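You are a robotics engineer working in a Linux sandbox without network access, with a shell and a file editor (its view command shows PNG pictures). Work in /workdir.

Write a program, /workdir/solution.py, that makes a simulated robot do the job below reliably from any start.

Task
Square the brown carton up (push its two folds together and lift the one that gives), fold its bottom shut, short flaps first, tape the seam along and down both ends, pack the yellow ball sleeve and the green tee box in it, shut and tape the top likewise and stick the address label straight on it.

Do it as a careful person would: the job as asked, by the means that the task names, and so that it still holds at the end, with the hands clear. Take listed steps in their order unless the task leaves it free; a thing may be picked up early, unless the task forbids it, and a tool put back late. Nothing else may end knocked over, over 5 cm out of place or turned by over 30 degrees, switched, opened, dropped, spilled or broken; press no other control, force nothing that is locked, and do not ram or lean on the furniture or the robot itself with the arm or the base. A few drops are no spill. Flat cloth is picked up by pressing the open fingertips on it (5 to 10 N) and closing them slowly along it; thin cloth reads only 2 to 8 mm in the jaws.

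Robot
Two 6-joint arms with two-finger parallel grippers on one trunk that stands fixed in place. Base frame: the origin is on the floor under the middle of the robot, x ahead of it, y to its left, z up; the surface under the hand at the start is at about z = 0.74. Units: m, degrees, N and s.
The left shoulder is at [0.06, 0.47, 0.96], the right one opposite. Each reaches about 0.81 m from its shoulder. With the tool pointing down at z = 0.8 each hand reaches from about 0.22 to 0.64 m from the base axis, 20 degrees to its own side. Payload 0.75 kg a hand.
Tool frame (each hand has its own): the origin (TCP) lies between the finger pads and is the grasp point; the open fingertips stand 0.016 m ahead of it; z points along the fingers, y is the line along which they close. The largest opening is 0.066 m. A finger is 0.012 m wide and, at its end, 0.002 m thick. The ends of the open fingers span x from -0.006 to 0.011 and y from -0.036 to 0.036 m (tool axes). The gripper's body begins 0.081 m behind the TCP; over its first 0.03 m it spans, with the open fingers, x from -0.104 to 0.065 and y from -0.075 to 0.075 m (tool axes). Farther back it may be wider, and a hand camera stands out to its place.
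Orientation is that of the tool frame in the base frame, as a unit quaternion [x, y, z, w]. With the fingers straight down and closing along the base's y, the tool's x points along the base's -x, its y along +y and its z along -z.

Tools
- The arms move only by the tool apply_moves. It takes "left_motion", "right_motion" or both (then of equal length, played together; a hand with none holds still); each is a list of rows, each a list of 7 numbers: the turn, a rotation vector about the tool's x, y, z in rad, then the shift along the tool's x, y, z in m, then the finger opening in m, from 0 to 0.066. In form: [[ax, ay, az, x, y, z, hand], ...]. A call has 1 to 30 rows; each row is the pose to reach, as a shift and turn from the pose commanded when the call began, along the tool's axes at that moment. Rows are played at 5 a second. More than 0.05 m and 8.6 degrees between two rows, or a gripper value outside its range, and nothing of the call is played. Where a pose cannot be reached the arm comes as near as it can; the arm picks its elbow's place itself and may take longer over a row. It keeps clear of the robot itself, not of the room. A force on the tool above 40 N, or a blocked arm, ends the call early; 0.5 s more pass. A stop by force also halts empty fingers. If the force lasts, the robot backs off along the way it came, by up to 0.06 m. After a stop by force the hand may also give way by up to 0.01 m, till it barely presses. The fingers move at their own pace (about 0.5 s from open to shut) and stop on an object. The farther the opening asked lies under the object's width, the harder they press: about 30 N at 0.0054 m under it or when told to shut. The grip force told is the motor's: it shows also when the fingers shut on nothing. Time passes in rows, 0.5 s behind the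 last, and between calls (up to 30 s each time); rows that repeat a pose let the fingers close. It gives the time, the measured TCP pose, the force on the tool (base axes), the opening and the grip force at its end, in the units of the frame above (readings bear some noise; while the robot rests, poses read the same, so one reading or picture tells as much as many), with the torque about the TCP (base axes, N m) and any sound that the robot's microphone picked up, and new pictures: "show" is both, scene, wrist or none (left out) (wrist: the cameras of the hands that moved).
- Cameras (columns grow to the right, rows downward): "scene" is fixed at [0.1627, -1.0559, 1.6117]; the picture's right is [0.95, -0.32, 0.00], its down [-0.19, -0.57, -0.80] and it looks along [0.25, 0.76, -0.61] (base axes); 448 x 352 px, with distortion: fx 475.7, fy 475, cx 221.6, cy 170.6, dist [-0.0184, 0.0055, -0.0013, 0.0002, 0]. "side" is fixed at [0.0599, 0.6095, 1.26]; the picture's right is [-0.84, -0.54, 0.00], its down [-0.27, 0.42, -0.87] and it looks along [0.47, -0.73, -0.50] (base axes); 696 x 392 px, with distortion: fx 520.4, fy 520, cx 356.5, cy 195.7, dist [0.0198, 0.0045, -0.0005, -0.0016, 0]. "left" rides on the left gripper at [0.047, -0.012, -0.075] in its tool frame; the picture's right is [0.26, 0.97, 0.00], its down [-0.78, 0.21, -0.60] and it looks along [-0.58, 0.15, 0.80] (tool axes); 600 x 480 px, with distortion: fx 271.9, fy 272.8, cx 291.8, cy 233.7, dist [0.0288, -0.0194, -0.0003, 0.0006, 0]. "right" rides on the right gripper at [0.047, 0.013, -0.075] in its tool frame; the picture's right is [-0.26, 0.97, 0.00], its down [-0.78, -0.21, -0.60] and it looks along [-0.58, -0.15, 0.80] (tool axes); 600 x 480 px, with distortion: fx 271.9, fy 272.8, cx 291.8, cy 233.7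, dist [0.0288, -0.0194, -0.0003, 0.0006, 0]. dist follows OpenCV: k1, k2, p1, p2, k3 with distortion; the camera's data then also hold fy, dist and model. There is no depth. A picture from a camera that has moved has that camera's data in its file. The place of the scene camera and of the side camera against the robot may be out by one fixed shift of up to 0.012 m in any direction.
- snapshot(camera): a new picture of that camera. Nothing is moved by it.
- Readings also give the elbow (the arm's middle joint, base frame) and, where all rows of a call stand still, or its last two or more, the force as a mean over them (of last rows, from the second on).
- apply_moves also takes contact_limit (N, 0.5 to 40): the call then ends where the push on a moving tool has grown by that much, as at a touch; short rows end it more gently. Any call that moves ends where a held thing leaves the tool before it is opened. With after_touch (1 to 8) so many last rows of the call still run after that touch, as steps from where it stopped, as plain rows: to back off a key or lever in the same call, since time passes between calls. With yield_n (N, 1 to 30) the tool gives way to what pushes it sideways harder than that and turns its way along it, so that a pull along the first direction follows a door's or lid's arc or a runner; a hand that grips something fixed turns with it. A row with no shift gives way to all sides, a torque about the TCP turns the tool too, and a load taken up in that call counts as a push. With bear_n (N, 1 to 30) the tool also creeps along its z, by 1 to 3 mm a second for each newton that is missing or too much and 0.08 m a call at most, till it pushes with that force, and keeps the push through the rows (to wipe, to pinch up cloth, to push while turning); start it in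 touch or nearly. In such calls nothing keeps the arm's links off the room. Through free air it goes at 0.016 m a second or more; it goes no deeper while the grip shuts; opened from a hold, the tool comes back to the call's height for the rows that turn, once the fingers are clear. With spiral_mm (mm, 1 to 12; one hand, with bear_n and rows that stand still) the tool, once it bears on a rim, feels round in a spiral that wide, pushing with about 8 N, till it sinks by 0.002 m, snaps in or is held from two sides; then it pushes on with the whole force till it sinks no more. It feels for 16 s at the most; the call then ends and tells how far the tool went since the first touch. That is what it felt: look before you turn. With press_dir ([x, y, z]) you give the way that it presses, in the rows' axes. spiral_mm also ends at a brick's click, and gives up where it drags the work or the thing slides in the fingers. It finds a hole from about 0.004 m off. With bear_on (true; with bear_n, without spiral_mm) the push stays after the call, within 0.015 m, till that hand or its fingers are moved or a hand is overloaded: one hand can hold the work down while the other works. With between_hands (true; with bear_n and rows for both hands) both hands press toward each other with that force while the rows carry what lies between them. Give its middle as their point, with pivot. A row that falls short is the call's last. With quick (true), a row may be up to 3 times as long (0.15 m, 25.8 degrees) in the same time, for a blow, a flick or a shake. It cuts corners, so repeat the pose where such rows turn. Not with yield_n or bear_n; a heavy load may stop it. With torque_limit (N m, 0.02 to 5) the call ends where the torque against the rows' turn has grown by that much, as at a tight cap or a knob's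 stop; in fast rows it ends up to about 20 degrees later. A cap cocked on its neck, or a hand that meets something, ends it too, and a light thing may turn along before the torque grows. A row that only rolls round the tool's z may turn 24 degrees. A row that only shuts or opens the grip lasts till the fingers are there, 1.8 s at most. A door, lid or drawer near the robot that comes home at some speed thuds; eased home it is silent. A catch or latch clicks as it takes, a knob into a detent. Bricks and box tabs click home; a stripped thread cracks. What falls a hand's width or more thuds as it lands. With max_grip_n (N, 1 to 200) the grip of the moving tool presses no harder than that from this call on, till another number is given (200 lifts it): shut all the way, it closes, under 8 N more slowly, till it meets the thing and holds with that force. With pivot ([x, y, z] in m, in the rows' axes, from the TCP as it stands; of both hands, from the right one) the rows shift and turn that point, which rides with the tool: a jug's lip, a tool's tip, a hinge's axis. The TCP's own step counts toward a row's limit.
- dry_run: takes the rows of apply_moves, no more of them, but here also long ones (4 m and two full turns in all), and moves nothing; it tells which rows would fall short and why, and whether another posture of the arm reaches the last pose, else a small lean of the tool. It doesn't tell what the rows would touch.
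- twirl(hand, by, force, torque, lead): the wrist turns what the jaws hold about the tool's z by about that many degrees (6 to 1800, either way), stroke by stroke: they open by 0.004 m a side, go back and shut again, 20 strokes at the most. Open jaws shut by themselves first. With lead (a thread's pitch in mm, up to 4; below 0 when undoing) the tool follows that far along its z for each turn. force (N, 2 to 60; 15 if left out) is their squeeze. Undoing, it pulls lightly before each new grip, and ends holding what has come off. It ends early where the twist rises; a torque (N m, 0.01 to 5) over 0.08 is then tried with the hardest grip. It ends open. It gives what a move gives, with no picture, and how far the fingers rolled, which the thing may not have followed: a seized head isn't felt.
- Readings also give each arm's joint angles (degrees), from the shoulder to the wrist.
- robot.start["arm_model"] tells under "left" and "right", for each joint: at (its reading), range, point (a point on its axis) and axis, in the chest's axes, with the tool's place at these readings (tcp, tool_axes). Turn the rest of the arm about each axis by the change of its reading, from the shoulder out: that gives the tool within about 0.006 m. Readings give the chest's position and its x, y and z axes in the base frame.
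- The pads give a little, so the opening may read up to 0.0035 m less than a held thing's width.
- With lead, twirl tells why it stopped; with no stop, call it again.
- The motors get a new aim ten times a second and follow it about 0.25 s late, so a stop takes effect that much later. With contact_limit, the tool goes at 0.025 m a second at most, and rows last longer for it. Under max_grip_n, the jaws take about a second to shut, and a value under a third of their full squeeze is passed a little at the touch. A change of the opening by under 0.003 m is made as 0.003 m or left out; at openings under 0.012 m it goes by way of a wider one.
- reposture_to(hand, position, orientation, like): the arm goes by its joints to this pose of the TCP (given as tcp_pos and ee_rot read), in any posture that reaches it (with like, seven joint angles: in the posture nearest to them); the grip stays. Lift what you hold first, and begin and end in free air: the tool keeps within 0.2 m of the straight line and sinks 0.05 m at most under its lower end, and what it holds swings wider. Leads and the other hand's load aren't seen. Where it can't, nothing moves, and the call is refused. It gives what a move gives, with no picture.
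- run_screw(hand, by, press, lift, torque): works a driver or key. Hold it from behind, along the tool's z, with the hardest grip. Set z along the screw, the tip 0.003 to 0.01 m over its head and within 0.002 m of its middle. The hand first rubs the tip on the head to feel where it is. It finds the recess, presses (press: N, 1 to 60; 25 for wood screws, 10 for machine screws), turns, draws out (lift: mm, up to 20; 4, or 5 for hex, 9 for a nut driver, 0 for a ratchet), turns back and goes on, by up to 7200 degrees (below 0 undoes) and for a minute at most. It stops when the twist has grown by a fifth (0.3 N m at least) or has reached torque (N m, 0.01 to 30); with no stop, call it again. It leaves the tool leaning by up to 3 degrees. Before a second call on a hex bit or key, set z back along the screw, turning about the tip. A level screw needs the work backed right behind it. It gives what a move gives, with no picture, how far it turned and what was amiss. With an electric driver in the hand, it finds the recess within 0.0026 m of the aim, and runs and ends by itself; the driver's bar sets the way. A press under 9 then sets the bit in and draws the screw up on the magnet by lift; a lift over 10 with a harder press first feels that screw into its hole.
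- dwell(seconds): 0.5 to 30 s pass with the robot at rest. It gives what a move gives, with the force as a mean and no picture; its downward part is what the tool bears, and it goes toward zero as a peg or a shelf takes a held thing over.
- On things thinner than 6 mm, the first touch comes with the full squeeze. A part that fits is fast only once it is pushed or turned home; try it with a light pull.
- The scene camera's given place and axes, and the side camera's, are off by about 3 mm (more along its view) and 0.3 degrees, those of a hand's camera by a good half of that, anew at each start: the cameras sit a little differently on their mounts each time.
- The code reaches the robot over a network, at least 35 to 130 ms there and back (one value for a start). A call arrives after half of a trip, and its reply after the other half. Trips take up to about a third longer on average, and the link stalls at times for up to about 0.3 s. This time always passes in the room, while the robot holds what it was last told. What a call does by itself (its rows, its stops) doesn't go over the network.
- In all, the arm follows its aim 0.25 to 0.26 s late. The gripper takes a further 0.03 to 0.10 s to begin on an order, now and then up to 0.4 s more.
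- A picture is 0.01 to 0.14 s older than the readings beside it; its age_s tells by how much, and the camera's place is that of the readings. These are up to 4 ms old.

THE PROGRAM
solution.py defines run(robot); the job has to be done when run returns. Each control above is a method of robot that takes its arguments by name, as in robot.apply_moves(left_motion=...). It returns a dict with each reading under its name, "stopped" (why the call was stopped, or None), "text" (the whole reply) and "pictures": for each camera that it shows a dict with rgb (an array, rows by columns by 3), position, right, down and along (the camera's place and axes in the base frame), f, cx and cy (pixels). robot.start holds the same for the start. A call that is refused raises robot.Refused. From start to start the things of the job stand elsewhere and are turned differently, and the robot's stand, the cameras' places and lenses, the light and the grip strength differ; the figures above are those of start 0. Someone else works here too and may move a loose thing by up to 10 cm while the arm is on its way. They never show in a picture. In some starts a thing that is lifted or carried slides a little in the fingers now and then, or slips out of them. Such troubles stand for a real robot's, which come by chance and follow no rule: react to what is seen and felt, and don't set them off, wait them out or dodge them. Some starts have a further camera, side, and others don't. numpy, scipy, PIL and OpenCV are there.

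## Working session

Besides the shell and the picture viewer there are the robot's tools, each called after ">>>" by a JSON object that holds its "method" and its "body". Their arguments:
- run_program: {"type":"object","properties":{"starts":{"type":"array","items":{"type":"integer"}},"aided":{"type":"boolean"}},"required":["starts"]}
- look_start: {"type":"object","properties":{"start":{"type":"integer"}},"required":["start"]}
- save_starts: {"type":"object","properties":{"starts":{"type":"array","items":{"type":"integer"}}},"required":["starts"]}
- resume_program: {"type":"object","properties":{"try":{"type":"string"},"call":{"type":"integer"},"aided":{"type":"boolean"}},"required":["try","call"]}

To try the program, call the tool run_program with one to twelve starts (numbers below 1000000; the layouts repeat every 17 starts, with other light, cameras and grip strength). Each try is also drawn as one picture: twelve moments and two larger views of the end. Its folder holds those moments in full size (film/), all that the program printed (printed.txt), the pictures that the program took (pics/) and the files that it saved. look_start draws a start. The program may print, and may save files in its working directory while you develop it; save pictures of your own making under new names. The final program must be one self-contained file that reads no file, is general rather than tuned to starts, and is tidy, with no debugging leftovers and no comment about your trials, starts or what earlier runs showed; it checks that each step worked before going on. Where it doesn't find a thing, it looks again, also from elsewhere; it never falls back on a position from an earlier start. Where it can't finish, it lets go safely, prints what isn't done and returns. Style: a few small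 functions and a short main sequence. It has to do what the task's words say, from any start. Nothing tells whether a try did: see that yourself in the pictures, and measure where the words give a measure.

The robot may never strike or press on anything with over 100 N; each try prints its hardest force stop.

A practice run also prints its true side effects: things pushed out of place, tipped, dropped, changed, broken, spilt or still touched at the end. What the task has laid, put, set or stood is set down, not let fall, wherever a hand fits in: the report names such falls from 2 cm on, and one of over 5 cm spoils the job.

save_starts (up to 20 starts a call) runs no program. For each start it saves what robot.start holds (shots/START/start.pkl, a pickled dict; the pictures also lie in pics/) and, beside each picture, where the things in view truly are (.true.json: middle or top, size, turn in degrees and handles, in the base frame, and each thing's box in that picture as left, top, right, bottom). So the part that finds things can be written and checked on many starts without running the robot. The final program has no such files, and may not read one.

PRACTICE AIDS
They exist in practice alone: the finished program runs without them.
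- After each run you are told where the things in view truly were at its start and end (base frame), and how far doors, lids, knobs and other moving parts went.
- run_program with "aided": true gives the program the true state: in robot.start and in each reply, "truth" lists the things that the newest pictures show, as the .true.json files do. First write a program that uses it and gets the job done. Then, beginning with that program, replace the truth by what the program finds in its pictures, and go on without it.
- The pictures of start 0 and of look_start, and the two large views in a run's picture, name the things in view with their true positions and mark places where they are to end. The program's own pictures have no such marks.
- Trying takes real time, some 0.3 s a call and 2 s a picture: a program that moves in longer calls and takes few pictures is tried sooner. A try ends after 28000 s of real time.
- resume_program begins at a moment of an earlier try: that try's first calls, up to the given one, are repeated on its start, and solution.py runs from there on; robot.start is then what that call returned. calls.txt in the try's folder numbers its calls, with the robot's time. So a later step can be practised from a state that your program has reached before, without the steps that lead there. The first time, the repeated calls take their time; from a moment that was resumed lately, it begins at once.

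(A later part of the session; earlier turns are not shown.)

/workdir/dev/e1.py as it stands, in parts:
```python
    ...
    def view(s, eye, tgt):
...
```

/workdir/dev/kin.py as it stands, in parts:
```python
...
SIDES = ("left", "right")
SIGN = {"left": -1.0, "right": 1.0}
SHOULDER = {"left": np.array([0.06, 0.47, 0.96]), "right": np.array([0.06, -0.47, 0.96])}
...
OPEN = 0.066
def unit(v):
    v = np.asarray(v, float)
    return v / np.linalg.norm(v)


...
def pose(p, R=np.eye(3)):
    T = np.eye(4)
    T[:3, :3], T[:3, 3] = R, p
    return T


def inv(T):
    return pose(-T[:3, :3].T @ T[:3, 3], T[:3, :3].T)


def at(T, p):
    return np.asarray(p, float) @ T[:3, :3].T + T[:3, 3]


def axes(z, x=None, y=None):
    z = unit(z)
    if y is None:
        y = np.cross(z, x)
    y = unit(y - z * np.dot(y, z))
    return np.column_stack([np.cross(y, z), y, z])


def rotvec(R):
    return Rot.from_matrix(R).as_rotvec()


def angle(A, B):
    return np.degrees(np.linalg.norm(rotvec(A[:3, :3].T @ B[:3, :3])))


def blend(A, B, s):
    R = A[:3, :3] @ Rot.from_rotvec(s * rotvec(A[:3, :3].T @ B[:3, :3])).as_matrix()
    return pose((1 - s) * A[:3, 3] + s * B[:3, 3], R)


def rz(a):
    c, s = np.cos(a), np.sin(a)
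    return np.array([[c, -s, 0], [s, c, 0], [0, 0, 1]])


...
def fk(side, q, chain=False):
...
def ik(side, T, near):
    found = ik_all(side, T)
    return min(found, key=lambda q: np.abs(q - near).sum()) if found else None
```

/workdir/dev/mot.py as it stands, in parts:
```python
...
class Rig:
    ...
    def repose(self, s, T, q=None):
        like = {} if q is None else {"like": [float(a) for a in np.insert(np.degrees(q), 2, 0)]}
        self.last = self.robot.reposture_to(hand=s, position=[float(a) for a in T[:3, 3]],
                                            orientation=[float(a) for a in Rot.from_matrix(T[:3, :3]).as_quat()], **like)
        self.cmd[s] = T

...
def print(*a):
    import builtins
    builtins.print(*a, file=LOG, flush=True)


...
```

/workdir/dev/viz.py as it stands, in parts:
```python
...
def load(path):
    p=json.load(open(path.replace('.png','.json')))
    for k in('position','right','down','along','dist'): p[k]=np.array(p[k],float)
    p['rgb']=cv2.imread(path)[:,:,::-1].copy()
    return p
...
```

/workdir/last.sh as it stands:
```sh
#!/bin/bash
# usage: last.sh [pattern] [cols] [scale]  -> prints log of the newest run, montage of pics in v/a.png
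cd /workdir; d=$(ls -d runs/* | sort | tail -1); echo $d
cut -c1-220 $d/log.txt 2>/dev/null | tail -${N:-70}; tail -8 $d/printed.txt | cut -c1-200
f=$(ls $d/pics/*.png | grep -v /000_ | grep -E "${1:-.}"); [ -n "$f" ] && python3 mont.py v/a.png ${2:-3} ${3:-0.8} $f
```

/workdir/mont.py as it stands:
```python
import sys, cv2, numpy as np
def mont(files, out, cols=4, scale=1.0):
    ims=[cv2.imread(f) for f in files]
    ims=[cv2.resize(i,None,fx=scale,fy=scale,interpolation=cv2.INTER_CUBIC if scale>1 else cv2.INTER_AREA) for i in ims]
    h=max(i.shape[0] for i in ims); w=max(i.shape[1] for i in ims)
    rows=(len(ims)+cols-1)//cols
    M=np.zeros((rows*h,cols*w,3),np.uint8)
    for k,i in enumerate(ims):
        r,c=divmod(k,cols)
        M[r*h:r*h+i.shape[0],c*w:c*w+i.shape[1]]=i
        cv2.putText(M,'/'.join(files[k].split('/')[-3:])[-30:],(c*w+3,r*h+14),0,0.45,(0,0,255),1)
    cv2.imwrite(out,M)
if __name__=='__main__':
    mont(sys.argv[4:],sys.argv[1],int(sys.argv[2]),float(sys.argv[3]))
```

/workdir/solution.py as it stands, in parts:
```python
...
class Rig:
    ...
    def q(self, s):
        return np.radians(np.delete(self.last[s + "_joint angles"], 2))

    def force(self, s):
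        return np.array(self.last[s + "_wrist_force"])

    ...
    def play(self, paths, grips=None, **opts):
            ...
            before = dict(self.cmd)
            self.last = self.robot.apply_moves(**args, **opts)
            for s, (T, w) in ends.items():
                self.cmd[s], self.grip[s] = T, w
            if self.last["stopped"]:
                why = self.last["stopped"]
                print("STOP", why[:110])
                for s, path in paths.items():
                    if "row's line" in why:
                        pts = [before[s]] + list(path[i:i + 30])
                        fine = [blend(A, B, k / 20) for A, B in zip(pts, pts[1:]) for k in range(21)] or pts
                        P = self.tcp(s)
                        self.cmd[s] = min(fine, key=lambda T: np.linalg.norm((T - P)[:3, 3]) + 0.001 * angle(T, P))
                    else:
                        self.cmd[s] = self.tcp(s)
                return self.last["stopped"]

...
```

```bash
cd /workdir/dev; cat > vis.py <<'E'


class View:
    """A picture with its camera; `pivot` is the point that a hand camera's pose error turns about."""

    def __init__(self, pic, tcp=None, width=OPEN):
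        self.rgb = np.asarray(pic["rgb"])
        self.T = pose(pic["position"], axes(pic["along"], x=pic["right"]))
        self.f = np.array([pic["f"], pic.get("fy", pic["f"])])
        self.c = np.array([pic["cx"], pic["cy"]])
        self.dist = np.array(pic.get("dist", np.zeros(5)), float)
        self.tcp = tcp
        self.free = np.ones(self.rgb.shape[:2], np.uint8)
        if tcp is not None:
            for sign in (1, -1):
                uv = self.project(at(tcp, finger_hull(sign, width)))
                cv2.fillConvexPoly(self.free, cv2.convexHull(uv.astype(np.int32)), 0)
            self.free = cv2.erode(self.free, np.ones((13, 13), np.uint8))
        im = cv2.GaussianBlur(self.rgb.astype(np.float32), (0, 0), 0.9) + 6
        self.log = np.log(im)
        self.warm = self.log[..., 0] - self.log[..., 2]
        self.light = np.log(im.mean(-1))

    def camera(self, err=None):
        if err is None:
            return self.T
        p = (self.T if self.tcp is None else self.tcp)[:3, 3]
        R = Rot.from_rotvec(err[:3]).as_matrix()
        return pose(p - R @ p + err[3:], R) @ self.T

    def project(self, P, T=None):
        d = at(inv(self.T if T is None else T), P)
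        z = np.maximum(d[..., 2], 0.004)
        x, y = d[..., 0] / z, d[..., 1] / z
        r2 = np.minimum(x * x + y * y, 2.2)
        k1, k2, p1, p2, _ = self.dist
        g = 1 + k1 * r2 + k2 * r2 * r2
        u, v = x * g + 2 * p1 * x * y + p2 * (r2 + 2 * x * x), y * g + p1 * (r2 + 2 * y * y) + 2 * p2 * x * y
        return np.stack([u, v], -1) * self.f + self.c

    def rays(self, uv, T=None):
        K = np.array([[self.f[0], 0, self.c[0]], [0, self.f[1], self.c[1]], [0, 0, 1]])
        n = cv2.undistortPoints(np.asarray(uv, float).reshape(-1, 1, 2), K, self.dist)[:, 0]
        return np.column_stack([n, np.ones(len(n))]) @ (self.T if T is None else T)[:3, :3].T

    def on_plane(self, uv, z):
        d = self.rays(uv)
        return self.T[:3, 3] + d * ((z - self.T[2, 3]) / np.minimum(d[:, 2], -1e-3))[:, None]


def finger_hull(sign, width):
    section = [(0.016, -0.006, 0.009, 0.003), (-0.05, -0.028, 0.028, 0.026), (-0.07, -0.028, 0.028, 0.026)]
    return np.array([[x, sign * (width / 2 + y), z] for z, x0, x1, t in section for x in (x0, x1) for y in (0, t)])


def sample(image, uv, border=0):
    uv = np.asarray(uv, np.float32)
    flat = uv.reshape(-1, uv.shape[-2] if uv.ndim > 2 else 1, 2)
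    out = cv2.remap(image, flat[..., 0], flat[..., 1], cv2.INTER_LINEAR, borderValue=border)
    return out.reshape(uv.shape[:-1] + image.shape[2:])


def first_hit(boxes, origin, dirs):
    """How far along each ray the nearest of the boxes (pose, half sizes) lies; inf where there is none."""
    best = np.full(len(dirs), np.inf)
    for T, half in boxes:
        o, d = at(inv(T), origin), dirs @ T[:3, :3]
        d = np.where(np.abs(d) < 1e-9, 1e-9, d)
        a, b = (-np.asarray(half) - o) / d, (np.asarray(half) - o) / d
        near, far = np.minimum(a, b).max(1), np.maximum(a, b).min(1)
        best = np.where((near < far) & (near > 0), np.minimum(best, near), best)
    return best


def edge_points(boxes, spacing):
    owner, local, along = [], [], []
    for i, (_, half) in enumerate(boxes):
        for k in range(3):
            n = int(2 * half[k] / spacing)
            for a, b in ((1, 1), (1, -1), (-1, 1), (-1, -1)) if n > 1 else ():
                p = np.zeros((n, 3))
                p[:, k], p[:, (k + 1) % 3], p[:, (k + 2) % 3] = (2 * np.arange(n) + 1) / n - 1, a, b
                local.append(p)
                along.append(np.tile(np.eye(3)[k], (n, 1)))
                owner += [i] * n
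    return np.array(owner), np.vstack(local), np.vstack(along)


def place(boxes, owner, local):
    Ts, halves = np.array([b[0] for b in boxes])[owner], np.array([b[1] for b in boxes])[owner]
    return np.einsum("nij,nj->ni", Ts[:, :3, :3], local * halves) + Ts[:, :3, 3]


def outline(view, cam, boxes, spacing, hide=()):
    """Sample points on the outline of the boxes in a picture, with their outward normals."""
    owner, local, along = edge_points(boxes, spacing)
    P = place(boxes, owner, local)
    uv = view.project(P, cam)
    t = view.project(place(boxes, owner, local + 0.01 * along), cam) - uv
    n = np.column_stack([t[:, 1], -t[:, 0]]) / (np.linalg.norm(t, axis=1)[:, None] + 1e-9)
    ok = (sample(view.free, uv) > 0) & (at(inv(cam), P)[:, 2] > 0.02)
    if not ok.any():
        return owner[ok], local[ok], uv[ok], n[ok]
    owner, local, uv, n, P = owner[ok], local[ok], uv[ok], n[ok], P[ok]
    plus, minus = (np.isfinite(first_hit(boxes, cam[:3, 3], view.rays(uv + k * n, cam))) for k in (0.4, -0.4))
    n = np.where(plus[:, None], -n, n)
    ok = (plus != minus) & ~np.isfinite(first_hit(boxes, cam[:3, 3], view.rays(uv + 4 * n, cam)))
    ok &= first_hit(hide, cam[:3, 3], P - cam[:3, 3]) > 1
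    return owner[ok], local[ok], uv[ok], n[ok]


def seek_edges(view, image, uv, n, reach, least):
    """Along each normal, where the image falls most clearly; gives the offsets and which of them count."""
    steps = np.arange(-reach - 2, reach + 2.1)
    line = uv[:, None] + steps[None, :, None] * n[:, None]
    side = np.column_stack([n[:, 1], -n[:, 0]])[:, None]
    v = sum(sample(image, line + k * side) for k in (-1.5, 0, 1.5)) / 3
    seen = sample(view.free, line) > 0
    g = (v[:, :-2] - v[:, 2:]) * (seen[:, :-2] & seen[:, 2:])
    k = 1 + np.argmax((np.minimum(g, 3 * least) + 0.3 * g)[:, 1:-1] * np.exp(-0.5 * (steps[2:-2] / reach) ** 2), 1)
    rows = np.arange(len(k))
    for _ in range(2):
        k = np.clip(k + (g[rows, k + 1] > g[rows, k]) - (g[rows, k - 1] > g[rows, k]) * 1, 1, g.shape[1] - 2)
    a, b, c = g[rows, k - 1], g[rows, k], g[rows, k + 1]
    return steps[k + 1] + np.clip(0.5 * (c - a) / np.maximum(2 * b - a - c, 1e-6), -0.5, 0.5), b > least


def fit(model, x0, spread, views, feature, errs=None, reaches=(24, 16, 10, 6, 4, 3, 3), spacing=0.006, least=0.04, hide=()):
    """Fit model(x), a list of boxes, to its outline in the views; each view's own pose error is fitted along."""
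    m = len(x0)
    errs = errs or [np.r_[[0.05] * 3, [0.004] * 3] if v.tcp is not None else np.r_[[0.004] * 3, [0.006] * 3] for v in views]
    start, spread = np.r_[x0, np.zeros(6 * len(views))], np.r_[spread, np.concatenate(errs)]
    x = start.copy()
    for reach in reaches:
        found, total = [], 0
        for i, v in enumerate(views):
            owner, local, uv, n = outline(v, v.camera(x[m + 6 * i:m + 6 * i + 6]), model(x[:m]), spacing, hide)
            total += len(uv)
            if len(uv):
                d, ok = seek_edges(v, feature(v), uv, n, reach, least)
                found.append((i, owner[ok], local[ok], (uv + d[:, None] * n)[ok], n[ok]))

        def misses(x):
            boxes = model(x[:m])
            return np.concatenate([np.zeros(0)] + [
                ((views[i].project(place(boxes, o, l), views[i].camera(x[m + 6 * i:m + 6 * i + 6])) - uv) * n).sum(1)
                for i, o, l, uv, n in found if len(o)])

        for _ in range(3):
            e = misses(x)
            J = np.column_stack([(misses(x + 1e-2 * spread * u) - e) / 1e-2 for u in np.eye(len(x))])
            w = 0.25 / (1 + (e / max(0.8, reach / 4)) ** 2) ** 2
            H = J.T @ (w[:, None] * J) + np.eye(len(x))
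            x = x - spread * np.linalg.solve(H, J.T @ (w * e) + (x - start) / spread)
    good = int((np.abs(misses(x)) < 1.5).sum())
    return x[:m], x[m:].reshape(-1, 6), good, total
E
cat > dbg.py <<'E'


def draw(view, cam, boxes, col=(0, 0, 255), im=None):
    im = view.rgb[:, :, ::-1].copy() if im is None else im
    o, l, uv, n = outline(view, cam, boxes, 0.004)
    for p in uv:
        cv2.circle(im, (int(round(p[0])), int(round(p[1]))), 1, col, -1)
    return im


def grid(ims, cols, path, scale=1.0):
    h, w = max(i.shape[0] for i in ims), max(i.shape[1] for i in ims)
    M = np.zeros(((len(ims) + cols - 1) // cols * h, cols * w, 3), np.uint8)
    for k, i in enumerate(ims):
        M[k // cols * h:k // cols * h + i.shape[0], k % cols * w:k % cols * w + i.shape[1]] = i
    cv2.imwrite(path, cv2.resize(M, None, fx=scale, fy=scale, interpolation=cv2.INTER_AREA))
E
cat > t2.py <<'E'
exec(open('kin.py').read()+open('vis.py').read()+open('dbg.py').read())
import pickle,sys
np.set_printoptions(precision=1,suppress=True,linewidth=200)
tr,out=pickle.load(open(sys.argv[1],'rb'))
t={a['name']:a for a in tr}
c=np.array(t['brown carton']['centre']);c2=np.array(t['brown carton back wall']['pivot']);L=unit((c-c2)*[1,1,0])
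F=pose([c[0],c[1],0.74],axes(Z,x=L))
def model(x):
    return [(F@pose([-0.075,0,0.0062]),[0.18+x[0],0.05,0.0055]),(F@pose([0,0,0.0015]),[0.105+x[2],0.1265+x[1],0.0015]),(F@pose([-0.15,0,0.011]),[0.105+x[2],0.1265+x[1],0.0015]),
     (F@pose([0.03,0,0.008]),[0.071,0.123+x[1],0.0015]),(F@pose([-0.18,0,0.0045]),[0.071,0.123+x[1],0.0015])]
ims=[];res=[]
for s,q,T,p,f,qc in out:
    v=View(p,T)
    x,e,g,n=fit(model,np.zeros(3),[1e-5]*3,[v],lambda v:v.warm,errs=[np.r_[[.1]*3,[.02]*3]],reaches=(40,30,20,12,8,4,3,3))
    e=e[0]
    print(s[0],np.degrees(q).round(0),'tool rot',np.degrees(T[:3,:3].T@e[:3]),'base rot',np.degrees(e[:3]),'shift',e[3:]*1e3,g,n)
    res.append((s,q,T,e,g,qc))
    ims.append(draw(v,v.camera(e),model(x)));
pickle.dump(res,open(sys.argv[2],'wb'))
grid(ims[:4]+ims[-4:],4,'../v/a.png',.7)
E
python3 t2.py ../runs/010_start13/cal.pkl c13.pkl
```

```text
r [ 48. -48. 151. -45.  45. -93.] tool rot [-0.6 -0.8  0.3] base rot [ 0.   0.9 -0.4] shift [-4.6 -3.1 -3.6] 147 165
r [ 20. -30. 139.  15.  43.  47.] tool rot [-1.1  1.1 -0.4] base rot [1.2 0.  1. ] shift [ 0.8 -3.7  0.8] 137 165
r [ -4.  -6. 124.  38.  45. 146.] tool rot [ 2.1 -0.7  0.4] base rot [1.9 0.8 0.8] shift [ 6.  -2.4  2.3] 153 166
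r [35. 12. 87. -9. 87.  8.] tool rot [-2.5  0.9 -1.1] base rot [1.8 2.1 0.7] shift [ 1.3 -0.4  2.3] 182 206
r [ 42. -17. 127. -19.  43. 140.] tool rot [2.8 0.1 0.4] base rot [0.1 2.8 0.1] shift [ 6.1 -1.6  8.1] 184 195
r [  79.    4.  117.  -52.   72. -157.] tool rot [ 2.1 -1.7 -0.6] base rot [-1.2  2.3 -1. ] shift [-0.5 -2.9  4.4] 181 182
r [ 34.  42.  50. -19. 107. -67.] tool rot [-1.5 -1.6 -1.6] base rot [1.5 2.2 0.6] shift [-2.6  2.2 -1.1] 96 99
r [ 54. -10. 120. -23.  61.  84.] tool rot [ 0.5  2.2 -0.3] base rot [0.2 2.2 0.3] shift [ 0.8 -2.6  6.1] 141 145
r [ 56.  44.  62. -44. 102. -90.] tool rot [-1.5 -3.1 -2.5] base rot [ 0.1  4.2 -0.7] shift [ 1.8  0.3 -1. ] 161 165
r [ 44.  -7. 112. -15.  58. 113.] tool rot [-0.1  1.1 -0.4] base rot [0.8 0.4 0.7] shift [-4.9 -9.2 -3. ] 142 150
r [ 36.  49.  33. -20. 121. -50.] tool rot [-0.5 -0.7 -0.8] base rot [0.8 0.7 0.4] shift [-9.5  5.5 -2.2] 110 113
r [37. 12. 83. -6. 86. 62.] tool rot [ 0.1  2.6 -1.2] base rot [1.  2.5 1. ] shift [ 4.1 -0.5  4.4] 172 181
r [ 6. 27. 76. 23. 90. 40.] tool rot [-1.9  0.3 -1.8] base rot [ 2.  -1.4  0.9] shift [-4.3 -4.8  2.8] 105 127
r [ -3.   4. 104.  34.  70.  68.] tool rot [-0.1  1.8 -0.9] base rot [ 1.7 -0.5  1.1] shift [ 4.1 -1.8  4.4] 128 152
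l [  77.   34.   71.  -55.   38. -114.] tool rot [-2.6  0.8 -4.2] base rot [-4.2  2.8  0. ] shift [-14.9  -5.6  11.1] 188 203
l [ 77.  49.  51. -40.  40. 163.] tool rot [ 1.1  2.3 -4. ] base rot [-4.3  1.8  1. ] shift [-16.7  -9.6   8.4] 188 206
l [49. 34. 78. 63. 30. 72.] tool rot [ 2.4 -1.  -3.8] base rot [-0.6  1.8  4.2] shift [-2.6 -0.4  0.6] 197 217
l [  74.   53.   45.  -42.   41. -149.] tool rot [-1.5  2.  -4.3] base rot [-4.4  2.2  0.8] shift [-12.9  -7.7  10.8] 151 164
l [ 74.  45.  60. -33.  31. 148.] tool rot [ 1.6  2.2 -3.8] base rot [-4.1  2.   1.2] shift [-16.   -8.    8.5] 154 173
l [57. 39. 66. 29. 30. 89.] tool rot [ 2.7 -0.7 -3.5] base rot [-2.   0.8  3.9] shift [-7.2 -7.1  6.6] 203 238
l [ 60.  39.  64. -11.  38. -71.] tool rot [-2.6 -1.5 -4.3] base rot [-4.5  1.2  2.4] shift [-6.4  0.6  4.9] 193 201
l [58. 49. 49. 23. 42. 63.] tool rot [ 2.1 -1.1 -4.1] base rot [-2.3  1.5  3.9] shift [-5.3 -2.7  8. ] 174 209
```

View /workdir/v/a.png

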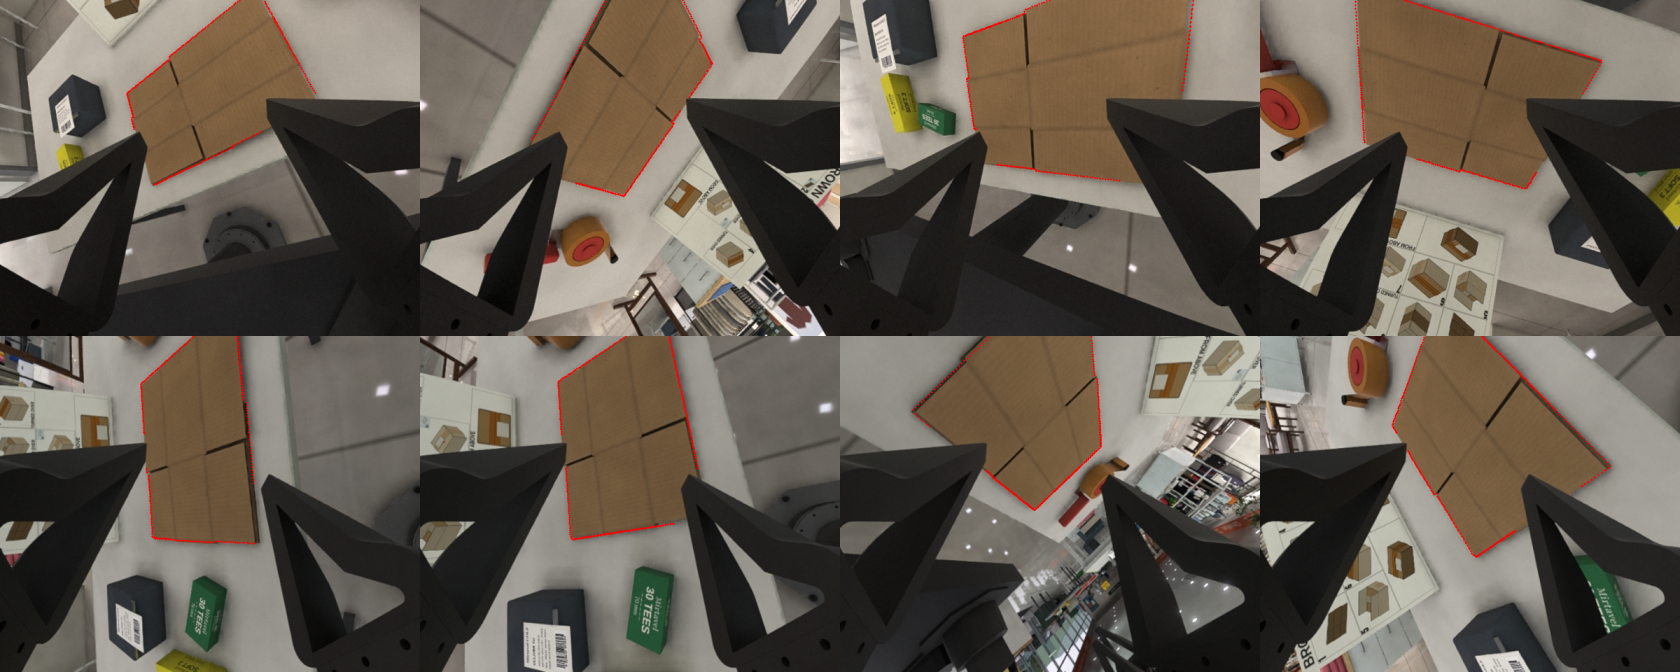

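```bash
cd /workdir/dev; cat > t3.py <<'E'
exec(open('kin.py').read()+open('vis.py').read()+open('dbg.py').read())
import pickle,sys
from scipy.optimize import least_squares
np.set_printoptions(precision=2,suppress=True,linewidth=200)
tr,out=pickle.load(open(sys.argv[1],'rb'));res=pickle.load(open(sys.argv[2],'rb'))
t={a['name']:a for a in tr}
c=np.array(t['brown carton']['centre']);c2=np.array(t['brown carton back wall']['pivot']);L=unit((c-c2)*[1,1,0])
F0=pose([c[0],c[1],0.74],axes(Z,x=L))
def model(x):
    F=F0@pose([x[3],x[4],0],rz(x[5]))
    return [(F@pose([-0.075,0,0.0062]),[0.18+x[0],0.05,0.0055]),(F@pose([0,0,0.0015]),[0.105+x[2],0.1265+x[1],0.0015]),(F@pose([-0.15,0,0.011]),[0.105+x[2],0.1265+x[1],0.0015]),
     (F@pose([0.03,0,0.008]),[0.075+x[6],0.123+x[7],0.0015]),(F@pose([-0.18,0,0.0045]),[0.075+x[6],0.123+x[7],0.0015])]
x0=np.zeros(8);x0[6]=-.004
obs=[]
for (s,q,T,p,f,qc),r in zip(out,res):
    v=View(p,T);o,l,uv,n=outline(v,v.camera(r[3]),model(x0),.005)
    d,ok=seek_edges(v,v.warm,uv,n,3,.04)
    obs.append((s,q,qc,T,v,o[ok],l[ok],(uv+d[:,None]*n)[ok],n[ok]))
def delta(e): return pose(e[3:],Rot.from_rotvec(e[:3]).as_matrix())
def G(s,q):
    T,el,wr=fk(s,q,True)
    w=T[:3,3]-.09*T[:3,2]
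    def tq(j,pts):
        qq=q.copy();qq[j]+=1e-4;T2,e2,w2=fk(s,qq,True);w2b=T2[:3,3]-.09*T2[:3,2]
        return -9.8*(1.1*(e2-el)[2]+.9*(w2-wr)[2]+.9*(w2b-w)[2])/1e-4
    return np.array([tq(j,0) for j in range(6)])
Gs=[G(o[0],o[1]) for o in obs]
def cam(k,x,mode):
    s,q,qc,T,v=obs[k][:5];a=x[8+18*(s=='right'):][:18]
    dq=a[:6]+(a[12:18]*Gs[k] if mode else 0)
    Tt=fk(s,q+dq)@inv(fk(s,q))@T
    return Tt@inv(T)@v.T@delta(a[6:12]),Tt
for mode in (0,1):
    sp=np.r_[[.005]*3,.0005,.0005,.003,.005,.005,([.05]*6+[.003]*3+[.002]*3+[.01]*6)*2]
    def f(x):
        b=model(x0+x[:8])
        return np.concatenate([((o[4].project(place(b,o[5],o[6]),cam(k,x,mode)[0])-o[7])*o[8]).sum(1)*.5 for k,o in enumerate(obs)]+[x/sp])
    r=least_squares(f,np.zeros(44),x_scale=sp,loss='soft_l1');x=r.x
    print('mode',mode,'dims',(x0+x[:8])*1e3)
    for i in(0,1):
        a=x[8+18*i:][:18];print(SIDES[i],np.degrees(a[:6]),np.degrees(a[6:9]),a[9:12]*1e3,np.degrees(a[12:]))
    b=model(x0+x[:8])
    for k,o in enumerate(obs):
        e=((o[4].project(place(b,o[5],o[6]),cam(k,x,mode)[0])-o[7])*o[8]).sum(1)
        if mode: print(o[0][0],'px %.2f'%np.median(np.abs(e)),'tcp err',((cam(k,x,mode)[1]-o[3])[:3,3]*1e3).round(1),Gs[k].round(1))
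        else: print('%.2f'%np.median(np.abs(e)),end=' ')
    print()
E
python3 t3.py ../runs/010_start13/cal.pkl c13.pkl
```

```text
mode 0 dims [-1.11 -0.75 -2.84 -0.16 -2.31 -8.49 -3.79 -0.21]
left [ 0.78  0.81 -0.69 -0.96 -2.52  4.66] [-0.37 -0.04 -0.03] [-1.34 -0.39 -7.04] [ 0.  0.  0. -0.  0.  0.]
right [-0.61  0.43 -0.93  1.72  1.03 -1.19] [-0.23  0.08  0.04] [0.64 0.13 2.83] [0. 0. 0. 0. 0. 0.]
0.50 0.68 0.46 0.63 0.43 0.53 0.47 0.47 0.28 0.39 0.23 0.40 0.37 0.99 0.55 0.40 0.23 0.38 0.32 0.44 0.34 0.51 
mode 1 dims [-1.08 -0.77 -2.83 -0.5  -1.41 -8.88 -4.   -0.24]
left [ 0.82  0.04  3.1  -0.92 -2.49  4.64] [-0.4  -0.07 -0.06] [-1.05 -0.71 -7.24] [ 0.    0.06 -0.66  0.2   0.04 -0.  ]
right [-0.61  0.3  -0.76  1.71  1.06 -1.17] [-0.22  0.11  0.06] [0.48 0.15 2.51] [ 0.    0.01 -0.01  0.19  0.03  0.  ]
r px 0.63 tcp err [-0.4 -1.9  0.5] [-0.   0.5  5.7  0.5  0.3 -0. ]
r px 0.60 tcp err [0.9 2.  3.4] [-0.   2.7  5.5 -0.2  0.4 -0. ]
r px 0.43 tcp err [3.4 0.6 4.4] [-0.   5.9  5.  -0.4  0.1 -0. ]
r px 0.55 tcp err [-1.3  1.2  0.9] [-0.   8.6  5.1  0.2 -0.1 -0. ]
r px 0.45 tcp err [ 0.3 -0.4  0.7] [-0.   4.5  5.4  0.2  0.4 -0. ]
r px 0.48 tcp err [-0.  -3.2 -1.3] [-0.   6.8  4.5  0.6 -0.3 -0. ]
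r px 0.28 tcp err [-1.7 -0.1 -0.6] [-0.  11.9  5.   0.3 -0.3 -0. ]
r px 0.45 tcp err [-1.2 -0.   0.3] [-0.   5.3  5.2  0.3  0.1 -0. ]
r px 0.20 tcp err [-1.9 -2.4 -2.7] [-0.  11.8  4.7  0.6 -0.4 -0. ]
r px 0.37 tcp err [-0.6  0.3  0.6] [-0.   6.   5.4  0.2  0.3 -0. ]
r px 0.34 tcp err [-1.6 -0.6 -0.7] [-0.  12.4  4.9  0.3 -0.3 -0. ]
r px 0.42 tcp err [-1.2  1.1  1.2] [-0.   8.7  5.2  0.1 -0.  -0. ]
r px 0.45 tcp err [1.2 0.6 3.7] [-0.  10.3  5.  -0.4 -0.2 -0. ]
r px 1.18 tcp err [2.5 0.8 5. ] [-0.   7.3  5.1 -0.5 -0.  -0. ]
l px 0.46 tcp err [-11.4 -13.2   0.4] [-0.  11.9  5.8  0.5  0.3 -0. ]
l px 0.41 tcp err [-10.7 -12.1   0.9] [-0.  13.4  5.9  0.4  0.5 -0. ]
l px 0.35 tcp err [ 2.3 -5.4 -3.7] [-0.  11.8  5.6 -0.4  0.2 -0. ]
l px 0.30 tcp err [-10.3 -12.6   0.6] [-0.  13.7  5.9  0.4  0.5 -0. ]
l px 0.37 tcp err [-10.  -11.9   1.3] [-0.  13.   5.8  0.3  0.5 -0. ]
l px 0.62 tcp err [-0.1 -8.6  0.9] [-0.  12.5  5.8 -0.2  0.6 -0. ]
l px 0.39 tcp err [ -3.4 -12.5   1.9] [-0.  12.4  5.8  0.1  0.6 -0. ]
l px 0.60 tcp err [-0.7 -9.2 -0.1] [-0.  13.4  5.9 -0.3  0.6 -0. ]
```

```bash
cd /workdir/dev; cat > t4.py <<'E'
from kin import *
import pickle
np.set_printoptions(precision=3,suppress=True,linewidth=200)
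def G(s,q):
    def U(q):
        T,el,wr=fk(s,q,True)
        return -9.8*(1.1*el[2]+.9*wr[2]+.9*(T[2,3]-.09*T[2,2]))
    return np.array([(U(q+1e-4*u)-U(q))/1e-4 for u in np.eye(6)])
log=pickle.load(open('../runs/005_start5/track.pkl','rb'))
sets={}
for side in SIDES:
    prev=None;rows=[]
    for s,qs,q,T,C,F,M in log:
        if s!=side: continue
        if prev is not None:
            d=q-pq
            dq=qs[-1]-(qs[-2] if len(qs)>1 else prev)
            rows.append((q-qs[-1],np.where(np.sign(d)==np.sign(dq),np.sign(d),0)*(np.abs(dq)>.01),G(s,q)))
        prev=qs[-1];pq=q
    sets['5'+side]=rows
tr,out=pickle.load(open('../runs/010_start13/cal.pkl','rb'))
for side in SIDES:
    o=[a for a in out if a[0]==side]
    sets['13'+side]=[(b[1]-b[5],np.sign(b[1]-a[1])*(np.abs(b[1]-a[1])>.04),G(side,b[1])) for a,b in zip(o,o[1:])]
for k,rows in sets.items():
    e,d,g=[np.array(a) for a in zip(*rows)];e=np.degrees(e)
    print(k)
    for j in range(6):
        m=d[:,j]!=0
        A=np.c_[g[m,j],-d[m,j],-d[m,j]*np.abs(g[m,j])] if j in(1,2,3,4) else np.c_[-d[m,j]]
        c=np.linalg.lstsq(A,e[m,j],rcond=None)[0]
        print('  j',j+1,m.sum(),c,'res %.2f raw %.2f'%((A@c-e[m,j]).std(),np.sqrt((e[m,j]**2).mean())))
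E
python3 t4.py
```

```text
5left
  j 1 46 [0.093] res 0.13 raw 0.16
  j 2 43 [0.106 0.256 0.058] res 0.17 raw 0.90
  j 3 52 [0.083 0.504 0.021] res 0.33 raw 0.90
  j 4 42 [ 0.552  0.274 -0.068] res 0.17 raw 0.42
  j 5 49 [ 0.341  0.328 -0.188] res 0.19 raw 0.36
  j 6 55 [0.223] res 0.24 raw 0.33
5right
  j 1 42 [0.128] res 0.11 raw 0.17
  j 2 45 [0.102 0.15  0.066] res 0.19 raw 0.92
  j 3 52 [0.113 0.064 0.091] res 0.27 raw 0.83
  j 4 42 [0.481 0.258 0.045] res 0.17 raw 0.39
  j 5 48 [0.315 0.236 0.144] res 0.22 raw 0.44
  j 6 49 [0.249] res 0.21 raw 0.32
13left
  j 1 5 [0.11] res 0.05 raw 0.12
  j 2 6 [ 0.106  1.483 -0.042] res 0.05 raw 1.65
  j 3 6 [ 0.11  10.001 -1.654] res 0.11 raw 0.68
  j 4 7 [0.726 0.    0.371] res 0.17 raw 0.35
  j 5 5 [ 0.095  0.023 -0.044] res 0.18 raw 0.18
  j 6 7 [0.275] res 0.13 raw 0.31
13right
  j 1 11 [0.199] res 0.08 raw 0.22
  j 2 13 [0.108 0.06  0.084] res 0.09 raw 0.83
  j 3 13 [0.097 0.527 0.006] res 0.18 raw 0.83
  j 4 13 [ 0.391  0.243 -0.005] res 0.14 raw 0.38
  j 5 12 [-0.754  0.221  1.082] res 0.17 raw 0.36
  j 6 13 [0.233] res 0.21 raw 0.31
```

```bash
cd /workdir/dev; cat > t5.py <<'E'
exec(open('kin.py').read()+open('vis.py').read()+open('dbg.py').read())
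import pickle,json,glob
np.set_printoptions(precision=2,suppress=True,linewidth=200)
st={}
for s in range(17):
    d=pickle.load(open(f'../shots/{s}/start.pkl','rb'));t={}
    for f in glob.glob(f'../shots/{s}/pics/*.true.json'):
        for a in json.load(open(f))['things']: t[a['name']]=a
    for cam,p in d['pictures'].items():
        v=View(p)
        def col(P):
            uv=v.project(P);c=sample(v.log,uv);c=c[c.sum(1)>0];c=c[c.max(1)>np.log(60)]
            return np.median(c,0) if len(c)>0.6*len(P) else None
        g=np.stack(np.meshgrid(np.arange(.36,.66,.01),np.arange(-.7,.3,.01)),-1).reshape(-1,2)
        c=sample(v.log,v.project(np.c_[g,np.full(len(g),.74)]));c=c[(c.min(1)>np.log(70))&(np.ptp(c,axis=1)<.3)];w=np.median(c,0)
        st.setdefault('table',[]).append([w[0]-w[1],w[1]-w[2],w[1]])
        rng=np.random.default_rng(0);j=rng.uniform(-.012,.012,(30,3))*[1,1,0]
        for n,dz in(('brown carton back wall',0),('yellow ball sleeve',.023),('green tee box',.015),('address label',0)):
            c=col(np.array(t[n]['centre'])+[0,0,dz]+j)
            if c is not None and cam in('scene','side'): c=c-w;st.setdefault(n,[]).append([c[0]-c[1],c[1]-c[2],c[1]])
for k,a in st.items():
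    a=np.array(a);print(k,len(a),*[np.percentile(a[:,i],[0,10,50,90,100]) for i in range(3)])
from viz import load
v=View(load('../runs/003_start5/pics/011_right.png'));w=v.log[380,200]
for n,(x,y) in dict(roll=(290,335),hub=(320,260),handle=(40,170),tape=(372,380),carton=(350,20),finger=(100,340),roller=(405,455),plate=(330,365),side=(355,350)).items():
    c=v.log[y,x]-w;print(n,np.array([c[0]-c[1],c[1]-c[2],c[1]]))
E
python3 t5.py
```

```text
table 68 [-0.09 -0.04  0.    0.04  0.06] [-0.03  0.    0.04  0.08  0.11] [4.64 4.9  5.09 5.2  5.29]
brown carton back wall 33 [0.17 0.19 0.21 0.22 0.22] [0.27 0.28 0.3  0.31 0.32] [-0.6  -0.54 -0.49 -0.4  -0.27]
yellow ball sleeve 33 [-0.01  0.01  0.02  0.03  0.04] [0.84 0.99 1.07 1.14 1.2 ] [-0.26 -0.17 -0.08  0.02  0.15]
green tee box 32 [-0.49 -0.43 -0.36 -0.3  -0.25] [0.14 0.16 0.2  0.24 0.26] [-0.47 -0.41 -0.32 -0.25 -0.19]
address label 31 [-0.02 -0.01 -0.    0.    0.  ] [-0.04 -0.03 -0.02 -0.01  0.01] [0.13 0.13 0.18 0.3  0.31]
roll [ 0.42  0.92 -0.67]
hub [ 1.16  0.12 -1.41]
handle [ 1.15  0.13 -1.38]
tape [ 0.26  0.32 -0.73]
carton [ 0.2   0.32 -0.39]
finger [-0.01  0.    0.01]
roller [ 0.   -0.03 -1.61]
plate [ 0.11  0.05 -0.96]
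side [ 0.21  0.18 -1.19]
```

```bash
cd /workdir/dev; cat > mot.py <<'E'


class Failed(Exception):
    """A step that did not work out."""


def moved(T, d):
    return pose(T[:3, 3] + d, T[:3, :3])


def tool(tip, z, x=None, y=None):
    """The tool pose with its fingertips at `tip`."""
    R = axes(z, x, y)
    return pose(tip - 0.016 * R[:, 2], R)


def tilt(d, deg):
    """Straight down, leaning by so many degrees toward the level direction d."""
    return unit(d) * np.sin(np.radians(deg)) - Z * np.cos(np.radians(deg))


def heading(deg):
    return np.array([np.cos(np.radians(deg)), np.sin(np.radians(deg)), 0])


def bearing(v):
    return np.degrees(np.arctan2(v[1], v[0]))


def steps(A, goals, step=0.025, turn=6.0):
    out = []
    for B in goals:
        n = int(np.ceil(max(np.linalg.norm((A - B)[:3, 3]) / step, angle(A, B) / turn, 1)))
        out += [blend(A, B, (k + 1) / n) for k in range(n)]
        A = B
    return out


def joint_lag(side, q, way, load):
    """How far each joint rests from its command, under its own weight and `load` kg, when last moved that way."""
    def energy(q):
        T, elbow, wrist = fk(side, q, True)
        return 9.8 * (1.1 * elbow[2] + 0.9 * wrist[2] + 0.9 * (T[2, 3] - 0.09 * T[2, 2]) + load * T[2, 3])
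    g = np.array([energy(q) - energy(q + 1e-4 * u) for u in np.eye(6)]) / 1e-4
    friction = [0.1, 0.12, 0.2, 0.22, 0.22, 0.2] + np.abs(g) * [0, 0.06, 0.055, 0, 0, 0]
    return np.radians(g * [0, 0.106, 0.105, 0.5, 0.33, 0] - way * friction)


class Arm:
    """One arm. Poses are true ones; `offset` is what its joint readings lack."""

    def __init__(self, rig, side):
        self.rig, self.side = rig, side
        self.offset, self.mount, self.load = np.zeros(6), np.eye(4), 0.0
        self.way = np.zeros(6)
        self.sent = self.read
        self.goal = self.q
        self.grip = OPEN if self.width > 0.06 else 0.0

    def reading(self, name):
        return self.rig.last[f"{self.side}_{name}"]

    read = property(lambda self: pose(self.reading("tcp_pos"), Rot.from_quat(self.reading("ee_rot")).as_matrix()))
    q = property(lambda self: np.radians(np.delete(self.reading("joint angles"), 2)) + self.offset)
    tcp = property(lambda self: fk(self.side, self.q) @ inv(fk(self.side, self.q - self.offset)) @ self.read)
    aim = property(lambda self: fk(self.side, self.goal))
    width = property(lambda self: self.reading("width"))
    force = property(lambda self: np.array(self.reading("wrist_force")))

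    def joints(self, path, q=None):
        q, out = self.goal if q is None else q, []
        for T in path:
            q = ik(self.side, T, q)
            if q is None:
                raise Failed(f"the {self.side} hand cannot reach {T[:3, 3].round(3)}")
            out.append(q)
        return out

    def commands(self, qs):
        """The poses to ask for, so that the arm gets to these joint angles in spite of sag and friction."""
        out, way, q0 = [], self.way, self.goal
        for q in qs:
            way = np.clip(way + (q - q0) / 0.003, -1, 1)
            out.append((q, way, fk(self.side, q - self.offset - joint_lag(self.side, q, way, self.load))))
            q0 = q
        return out

    def move(self, *goals, grip=None, step=0.025, turn=6.0, **options):
        grips = None if grip is None else {self: grip}
        return self.rig.play({self: self.joints(steps(self.aim, goals, step, turn))}, grips, **options)

    def shift(self, d, **options):
        return self.move(moved(self.aim, d), **options)

    def touch(self, d, limit=5.0):
        return self.shift(d, step=0.005, contact_limit=limit)

    def jaws(self, width, **options):
        return self.rig.play({self: [self.goal] * 2}, {self: width}, **options)

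    def repose(self, q):
        self.way = np.sign(q - self.goal)
        T = fk(self.side, q - self.offset - joint_lag(self.side, q, self.way, self.load))
        self.rig.last = self.rig.robot.reposture_to(
            hand=self.side, position=T[:3, 3].tolist(), orientation=Rot.from_matrix(T[:3, :3]).as_quat().tolist(),
            like=np.insert(np.degrees(q - self.offset), 2, 0).tolist())
        self.sent, self.goal = T, q

    def goto(self, T):
        self.repose(self.joints([T], self.goal * [1, 1, 1, 0, 0, 0] + [0, 0, 0, 0, 1, 0])[0])

    def look(self):
        view = View(self.rig.picture(self.side), self.read, self.width)
        view.T, view.tcp = self.tcp @ inv(self.read) @ view.T @ self.mount, self.tcp
        return view


class Rig:
    def __init__(self, robot):
        self.robot, self.last = robot, robot.start
        self.left, self.right = Arm(self, "left"), Arm(self, "right")

    def picture(self, camera):
        self.shot = self.robot.snapshot(camera=camera)
        return self.shot["pictures"][camera]

    def play(self, paths, grips=None, **options):
        """Play joint paths (arm: list of joint angles) together; gives the reason of a stop, or None."""
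        n = max(map(len, paths.values()))
        plan = {arm: arm.commands(list(qs) + [qs[-1]] * (n - len(qs))) for arm, qs in paths.items()}
        widths = {arm: np.broadcast_to((grips or {}).get(arm, arm.grip), n) for arm in paths}
        rows = {arm: [] for arm in paths}
        for i in range(n):
            before = {arm: rows[arm][-1][2] if rows[arm] else arm.sent for arm in paths}
            parts = max(len(steps(before[arm], [plan[arm][i][2]], 0.048, 8.3)) for arm in paths)
            for arm in paths:
                q, way, T = plan[arm][i]
                rows[arm] += [(q, way, blend(before[arm], T, (k + 1) / parts), widths[arm][i]) for k in range(parts)]
        for i in range(0, len(next(iter(rows.values()))), 30):
            motion = {}
            for arm in paths:
                deltas = [(inv(arm.sent) @ T, w) for _, _, T, w in rows[arm][i:i + 30]]
                motion[arm.side + "_motion"] = [np.r_[rotvec(D[:3, :3]), D[:3, 3], w].tolist() for D, w in deltas]
            self.last = self.robot.apply_moves(**motion, **options)
            why = self.last["stopped"]
            for arm in paths:
                line = [arm.sent] + [row[2] for row in rows[arm][i:i + 30]]
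                arm.goal, arm.way, arm.sent, arm.grip = rows[arm][i:i + 30][-1]
                if why:
                    arm.goal, arm.sent = arm.q, arm.read
                    if "row's line" in why:
                        arm.sent = min(steps(line[0], line, 0.0005, 0.5), key=lambda T: np.linalg.norm(
                            (T - arm.sent)[:3, 3]) + 0.001 * angle(T, arm.sent))
            if why:
                print("STOP", why[:120])
                return why

    def both(self, left, right, step=0.025, turn=6.0, grips=None, **options):
        goals = {self.left: left, self.right: right}
        n = max(len(steps(arm.aim, [T], step, turn)) for arm, T in goals.items())
        return self.play({arm: arm.joints([blend(arm.aim, T, (k + 1) / n) for k in range(n)])
                          for arm, T in goals.items()}, grips, **options)


CAM = {s: pose([0.047, 0.0125 * SIGN[s], -0.075],
               axes([-0.58, -0.15 * SIGN[s], 0.80], x=[-0.26 * SIGN[s], 0.97, 0])) for s in SIDES}
E
cat > aid.py <<'E'


LOG = open("log.txt", "w")
np.set_printoptions(suppress=True, linewidth=200)
KNOWN = {13: ([0.78, 0.81, -0.69, -0.96, -2.52, 4.66], [-0.61, 0.43, -0.93, 1.72, 1.03, -1.19])}


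def print(*a):
    import builtins
    builtins.print(*a, file=LOG, flush=True)


def known(r, k):
    for arm, o in zip((r.left, r.right), KNOWN[k]):
        arm.offset = np.radians(o); arm.goal = arm.q


def truth(r, name):
    for src in (r.last, getattr(r, "shot", {}), r.robot.start):
        for t in src.get("truth", []):
            if t["name"] == name:
                return t


def tcarton(r):
    """Box frame (x along the front wall to the left fold, y front to back, z bottom to top), if square."""
    d = {t["name"][13:]: t for t in r.last["truth"] if t["name"].startswith("brown carton")}
    H = -unit(next(d[n + " wall"]["axis"] for n in ("right", "back", "left") if n + " wall" in d))
    L = unit(next(k * np.array(d[n + " flap"]["axis"]) for n, k in (("front bottom", 1), ("front top", -1), ("back bottom", -1), ("back top", 1)) if n + " flap" in d))
    R = axes(H, x=L)
    return pose(np.array(d["inside"]["top"]) + 0.0445 * R[:, 2], R)


def tstate(r, tag=""):
    d = {t["name"]: t for t in r.last.get("truth", [])}
    a = lambda n: "%4s" % (int(d["brown carton " + n]["now"]) if "brown carton " + n in d else "-")
    c = d.get("brown carton", {})
    print(tag, "t=%.0f" % r.last["time"], "walls", a("right wall"), a("left wall"),
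          "| bot LRFB", *[a(w + " bottom flap") for w in ("left", "right", "front", "back")],
          "| top", *[a(w + " top flap") for w in ("left", "right", "front", "back")], c.get("centre"), c.get("yaw"), c.get("tilt"))


def rep(a, tag=""):
    T, C = a.tcp, a.aim
    print(tag, a.side[0], "pos", T[:3, 3].round(3), "err", ((T - C)[:3, 3] * 1000).round(0),
          np.degrees(rotvec(T[:3, :3] @ C[:3, :3].T)).round(0), "F", a.force.round(0), "w", a.width, "q", np.degrees(a.q).round(0))
E
cat > build.sh <<'E'
#!/bin/bash
cd /workdir/dev; cat kin.py vis.py mot.py aid.py "$@" > ../solution.py; python3 -m py_compile ../solution.py
E
cat > hack.py <<'E'


def park(r, name, to):
    a = r.left
    t = truth(r, name)
    d = heading(t["yaw"])
    c = np.array(t["centre"])
    if d @ (c - SHOULDER[a.side]) < 0: d = -d
    for k in (0, 10, 20, 30):
        T = pose([c[0], c[1], 0.762], axes(tilt(c * [1, 1, 0] - SHOULDER[a.side] * [1, 1, 0], k), x=-d))
        T = pose([c[0], c[1], 0.762], axes(tilt(d, k), x=-d))
        q = ik(a.side, moved(T, 0.1 * Z), a.q)
        if q is not None and q[2] > 0.5: break
    a.goto(moved(T, 0.1 * Z)); a.move(T, grip=OPEN); rep(a)
    a.jaws(0, max_grip_n=15); rep(a); a.shift(0.1 * Z)
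    T2 = pose([to[0], to[1], T[2, 3] + 0.002], T[:3, :3])
    a.move(moved(T2, 0.1 * Z)); a.move(T2); a.jaws(OPEN, max_grip_n=200); a.shift(0.12 * Z)


def drag(r, d):
    a = r.right
    B = tcarton(r)
    T = tool(at(B, [-0.075, -0.065, 0]), -Z, x=-X)
    a.goto(moved(T, 0.1 * Z)); a.move(moved(T, 0.01 * Z)); a.move(moved(T, -0.004 * Z), step=0.005); rep(a, "press")
    a.shift(d, step=0.015); rep(a, "dragged"); a.shift(0.1 * Z); tstate(r)
E
cat > e3.py <<'E'

def run(robot):
    r = Rig(robot); known(r, 13)
    le, ri = r.left, r.right
    park(r, "green tee box", [0.36, 0.29]); park(r, "yellow ball sleeve", [0.48, 0.27])
    drag(r, np.array([-0.07, 0.10, 0]))
    B = tcarton(r)
    L, H = B[:3, 0], B[:3, 2]
    hinge = at(B, [-0.105, -0.075, 0]); fold = at(B, [0.105, -0.075, 0])
    TL = tool(fold + 0.012 * L + 0.003 * Z, tilt(-L, 45), L)
    def TR(th, off=0.0):
        t = np.radians(th)
        return tool(hinge + 0.147 * (-L * np.cos(t) + Z * np.sin(t)) - off * L - 0.004 * (Z * np.cos(t) + L * np.sin(t)), tilt(L, 45), -L)
    le.goto(moved(TL, 0.12 * Z)); ri.goto(moved(TR(0, 0.02), 0.12 * Z))
    r.both(moved(TL, 0.02 * Z), moved(TR(0, 0.02), 0.025 * Z)); rep(le); rep(ri)
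    for a in (le, ri):
        a.touch(-0.03 * Z, 7); rep(a)
    r.picture("scene"); r.picture("side")
    for k in range(6):
        ri.shift(0.006 * L); rep(ri); tstate(r)
    rep(le); r.picture("right"); r.picture("scene")
    for th in (10, 20, 40, 60, 90):
        ri.move(TR(th, -0.012), step=0.01); rep(ri); tstate(r, th)
    r.picture("scene"); r.picture("side")
    ri.move(TR(90, 0.03), TR(60, 0.05), step=0.01); tstate(r, "released")
    r.last = robot.dwell(seconds=5); tstate(r, "5 s")
    r.last = robot.dwell(seconds=20); tstate(r, "25 s")
    r.picture("scene"); r.picture("side")
E
./build.sh hack.py e3.py
```

```text
(no output)
```

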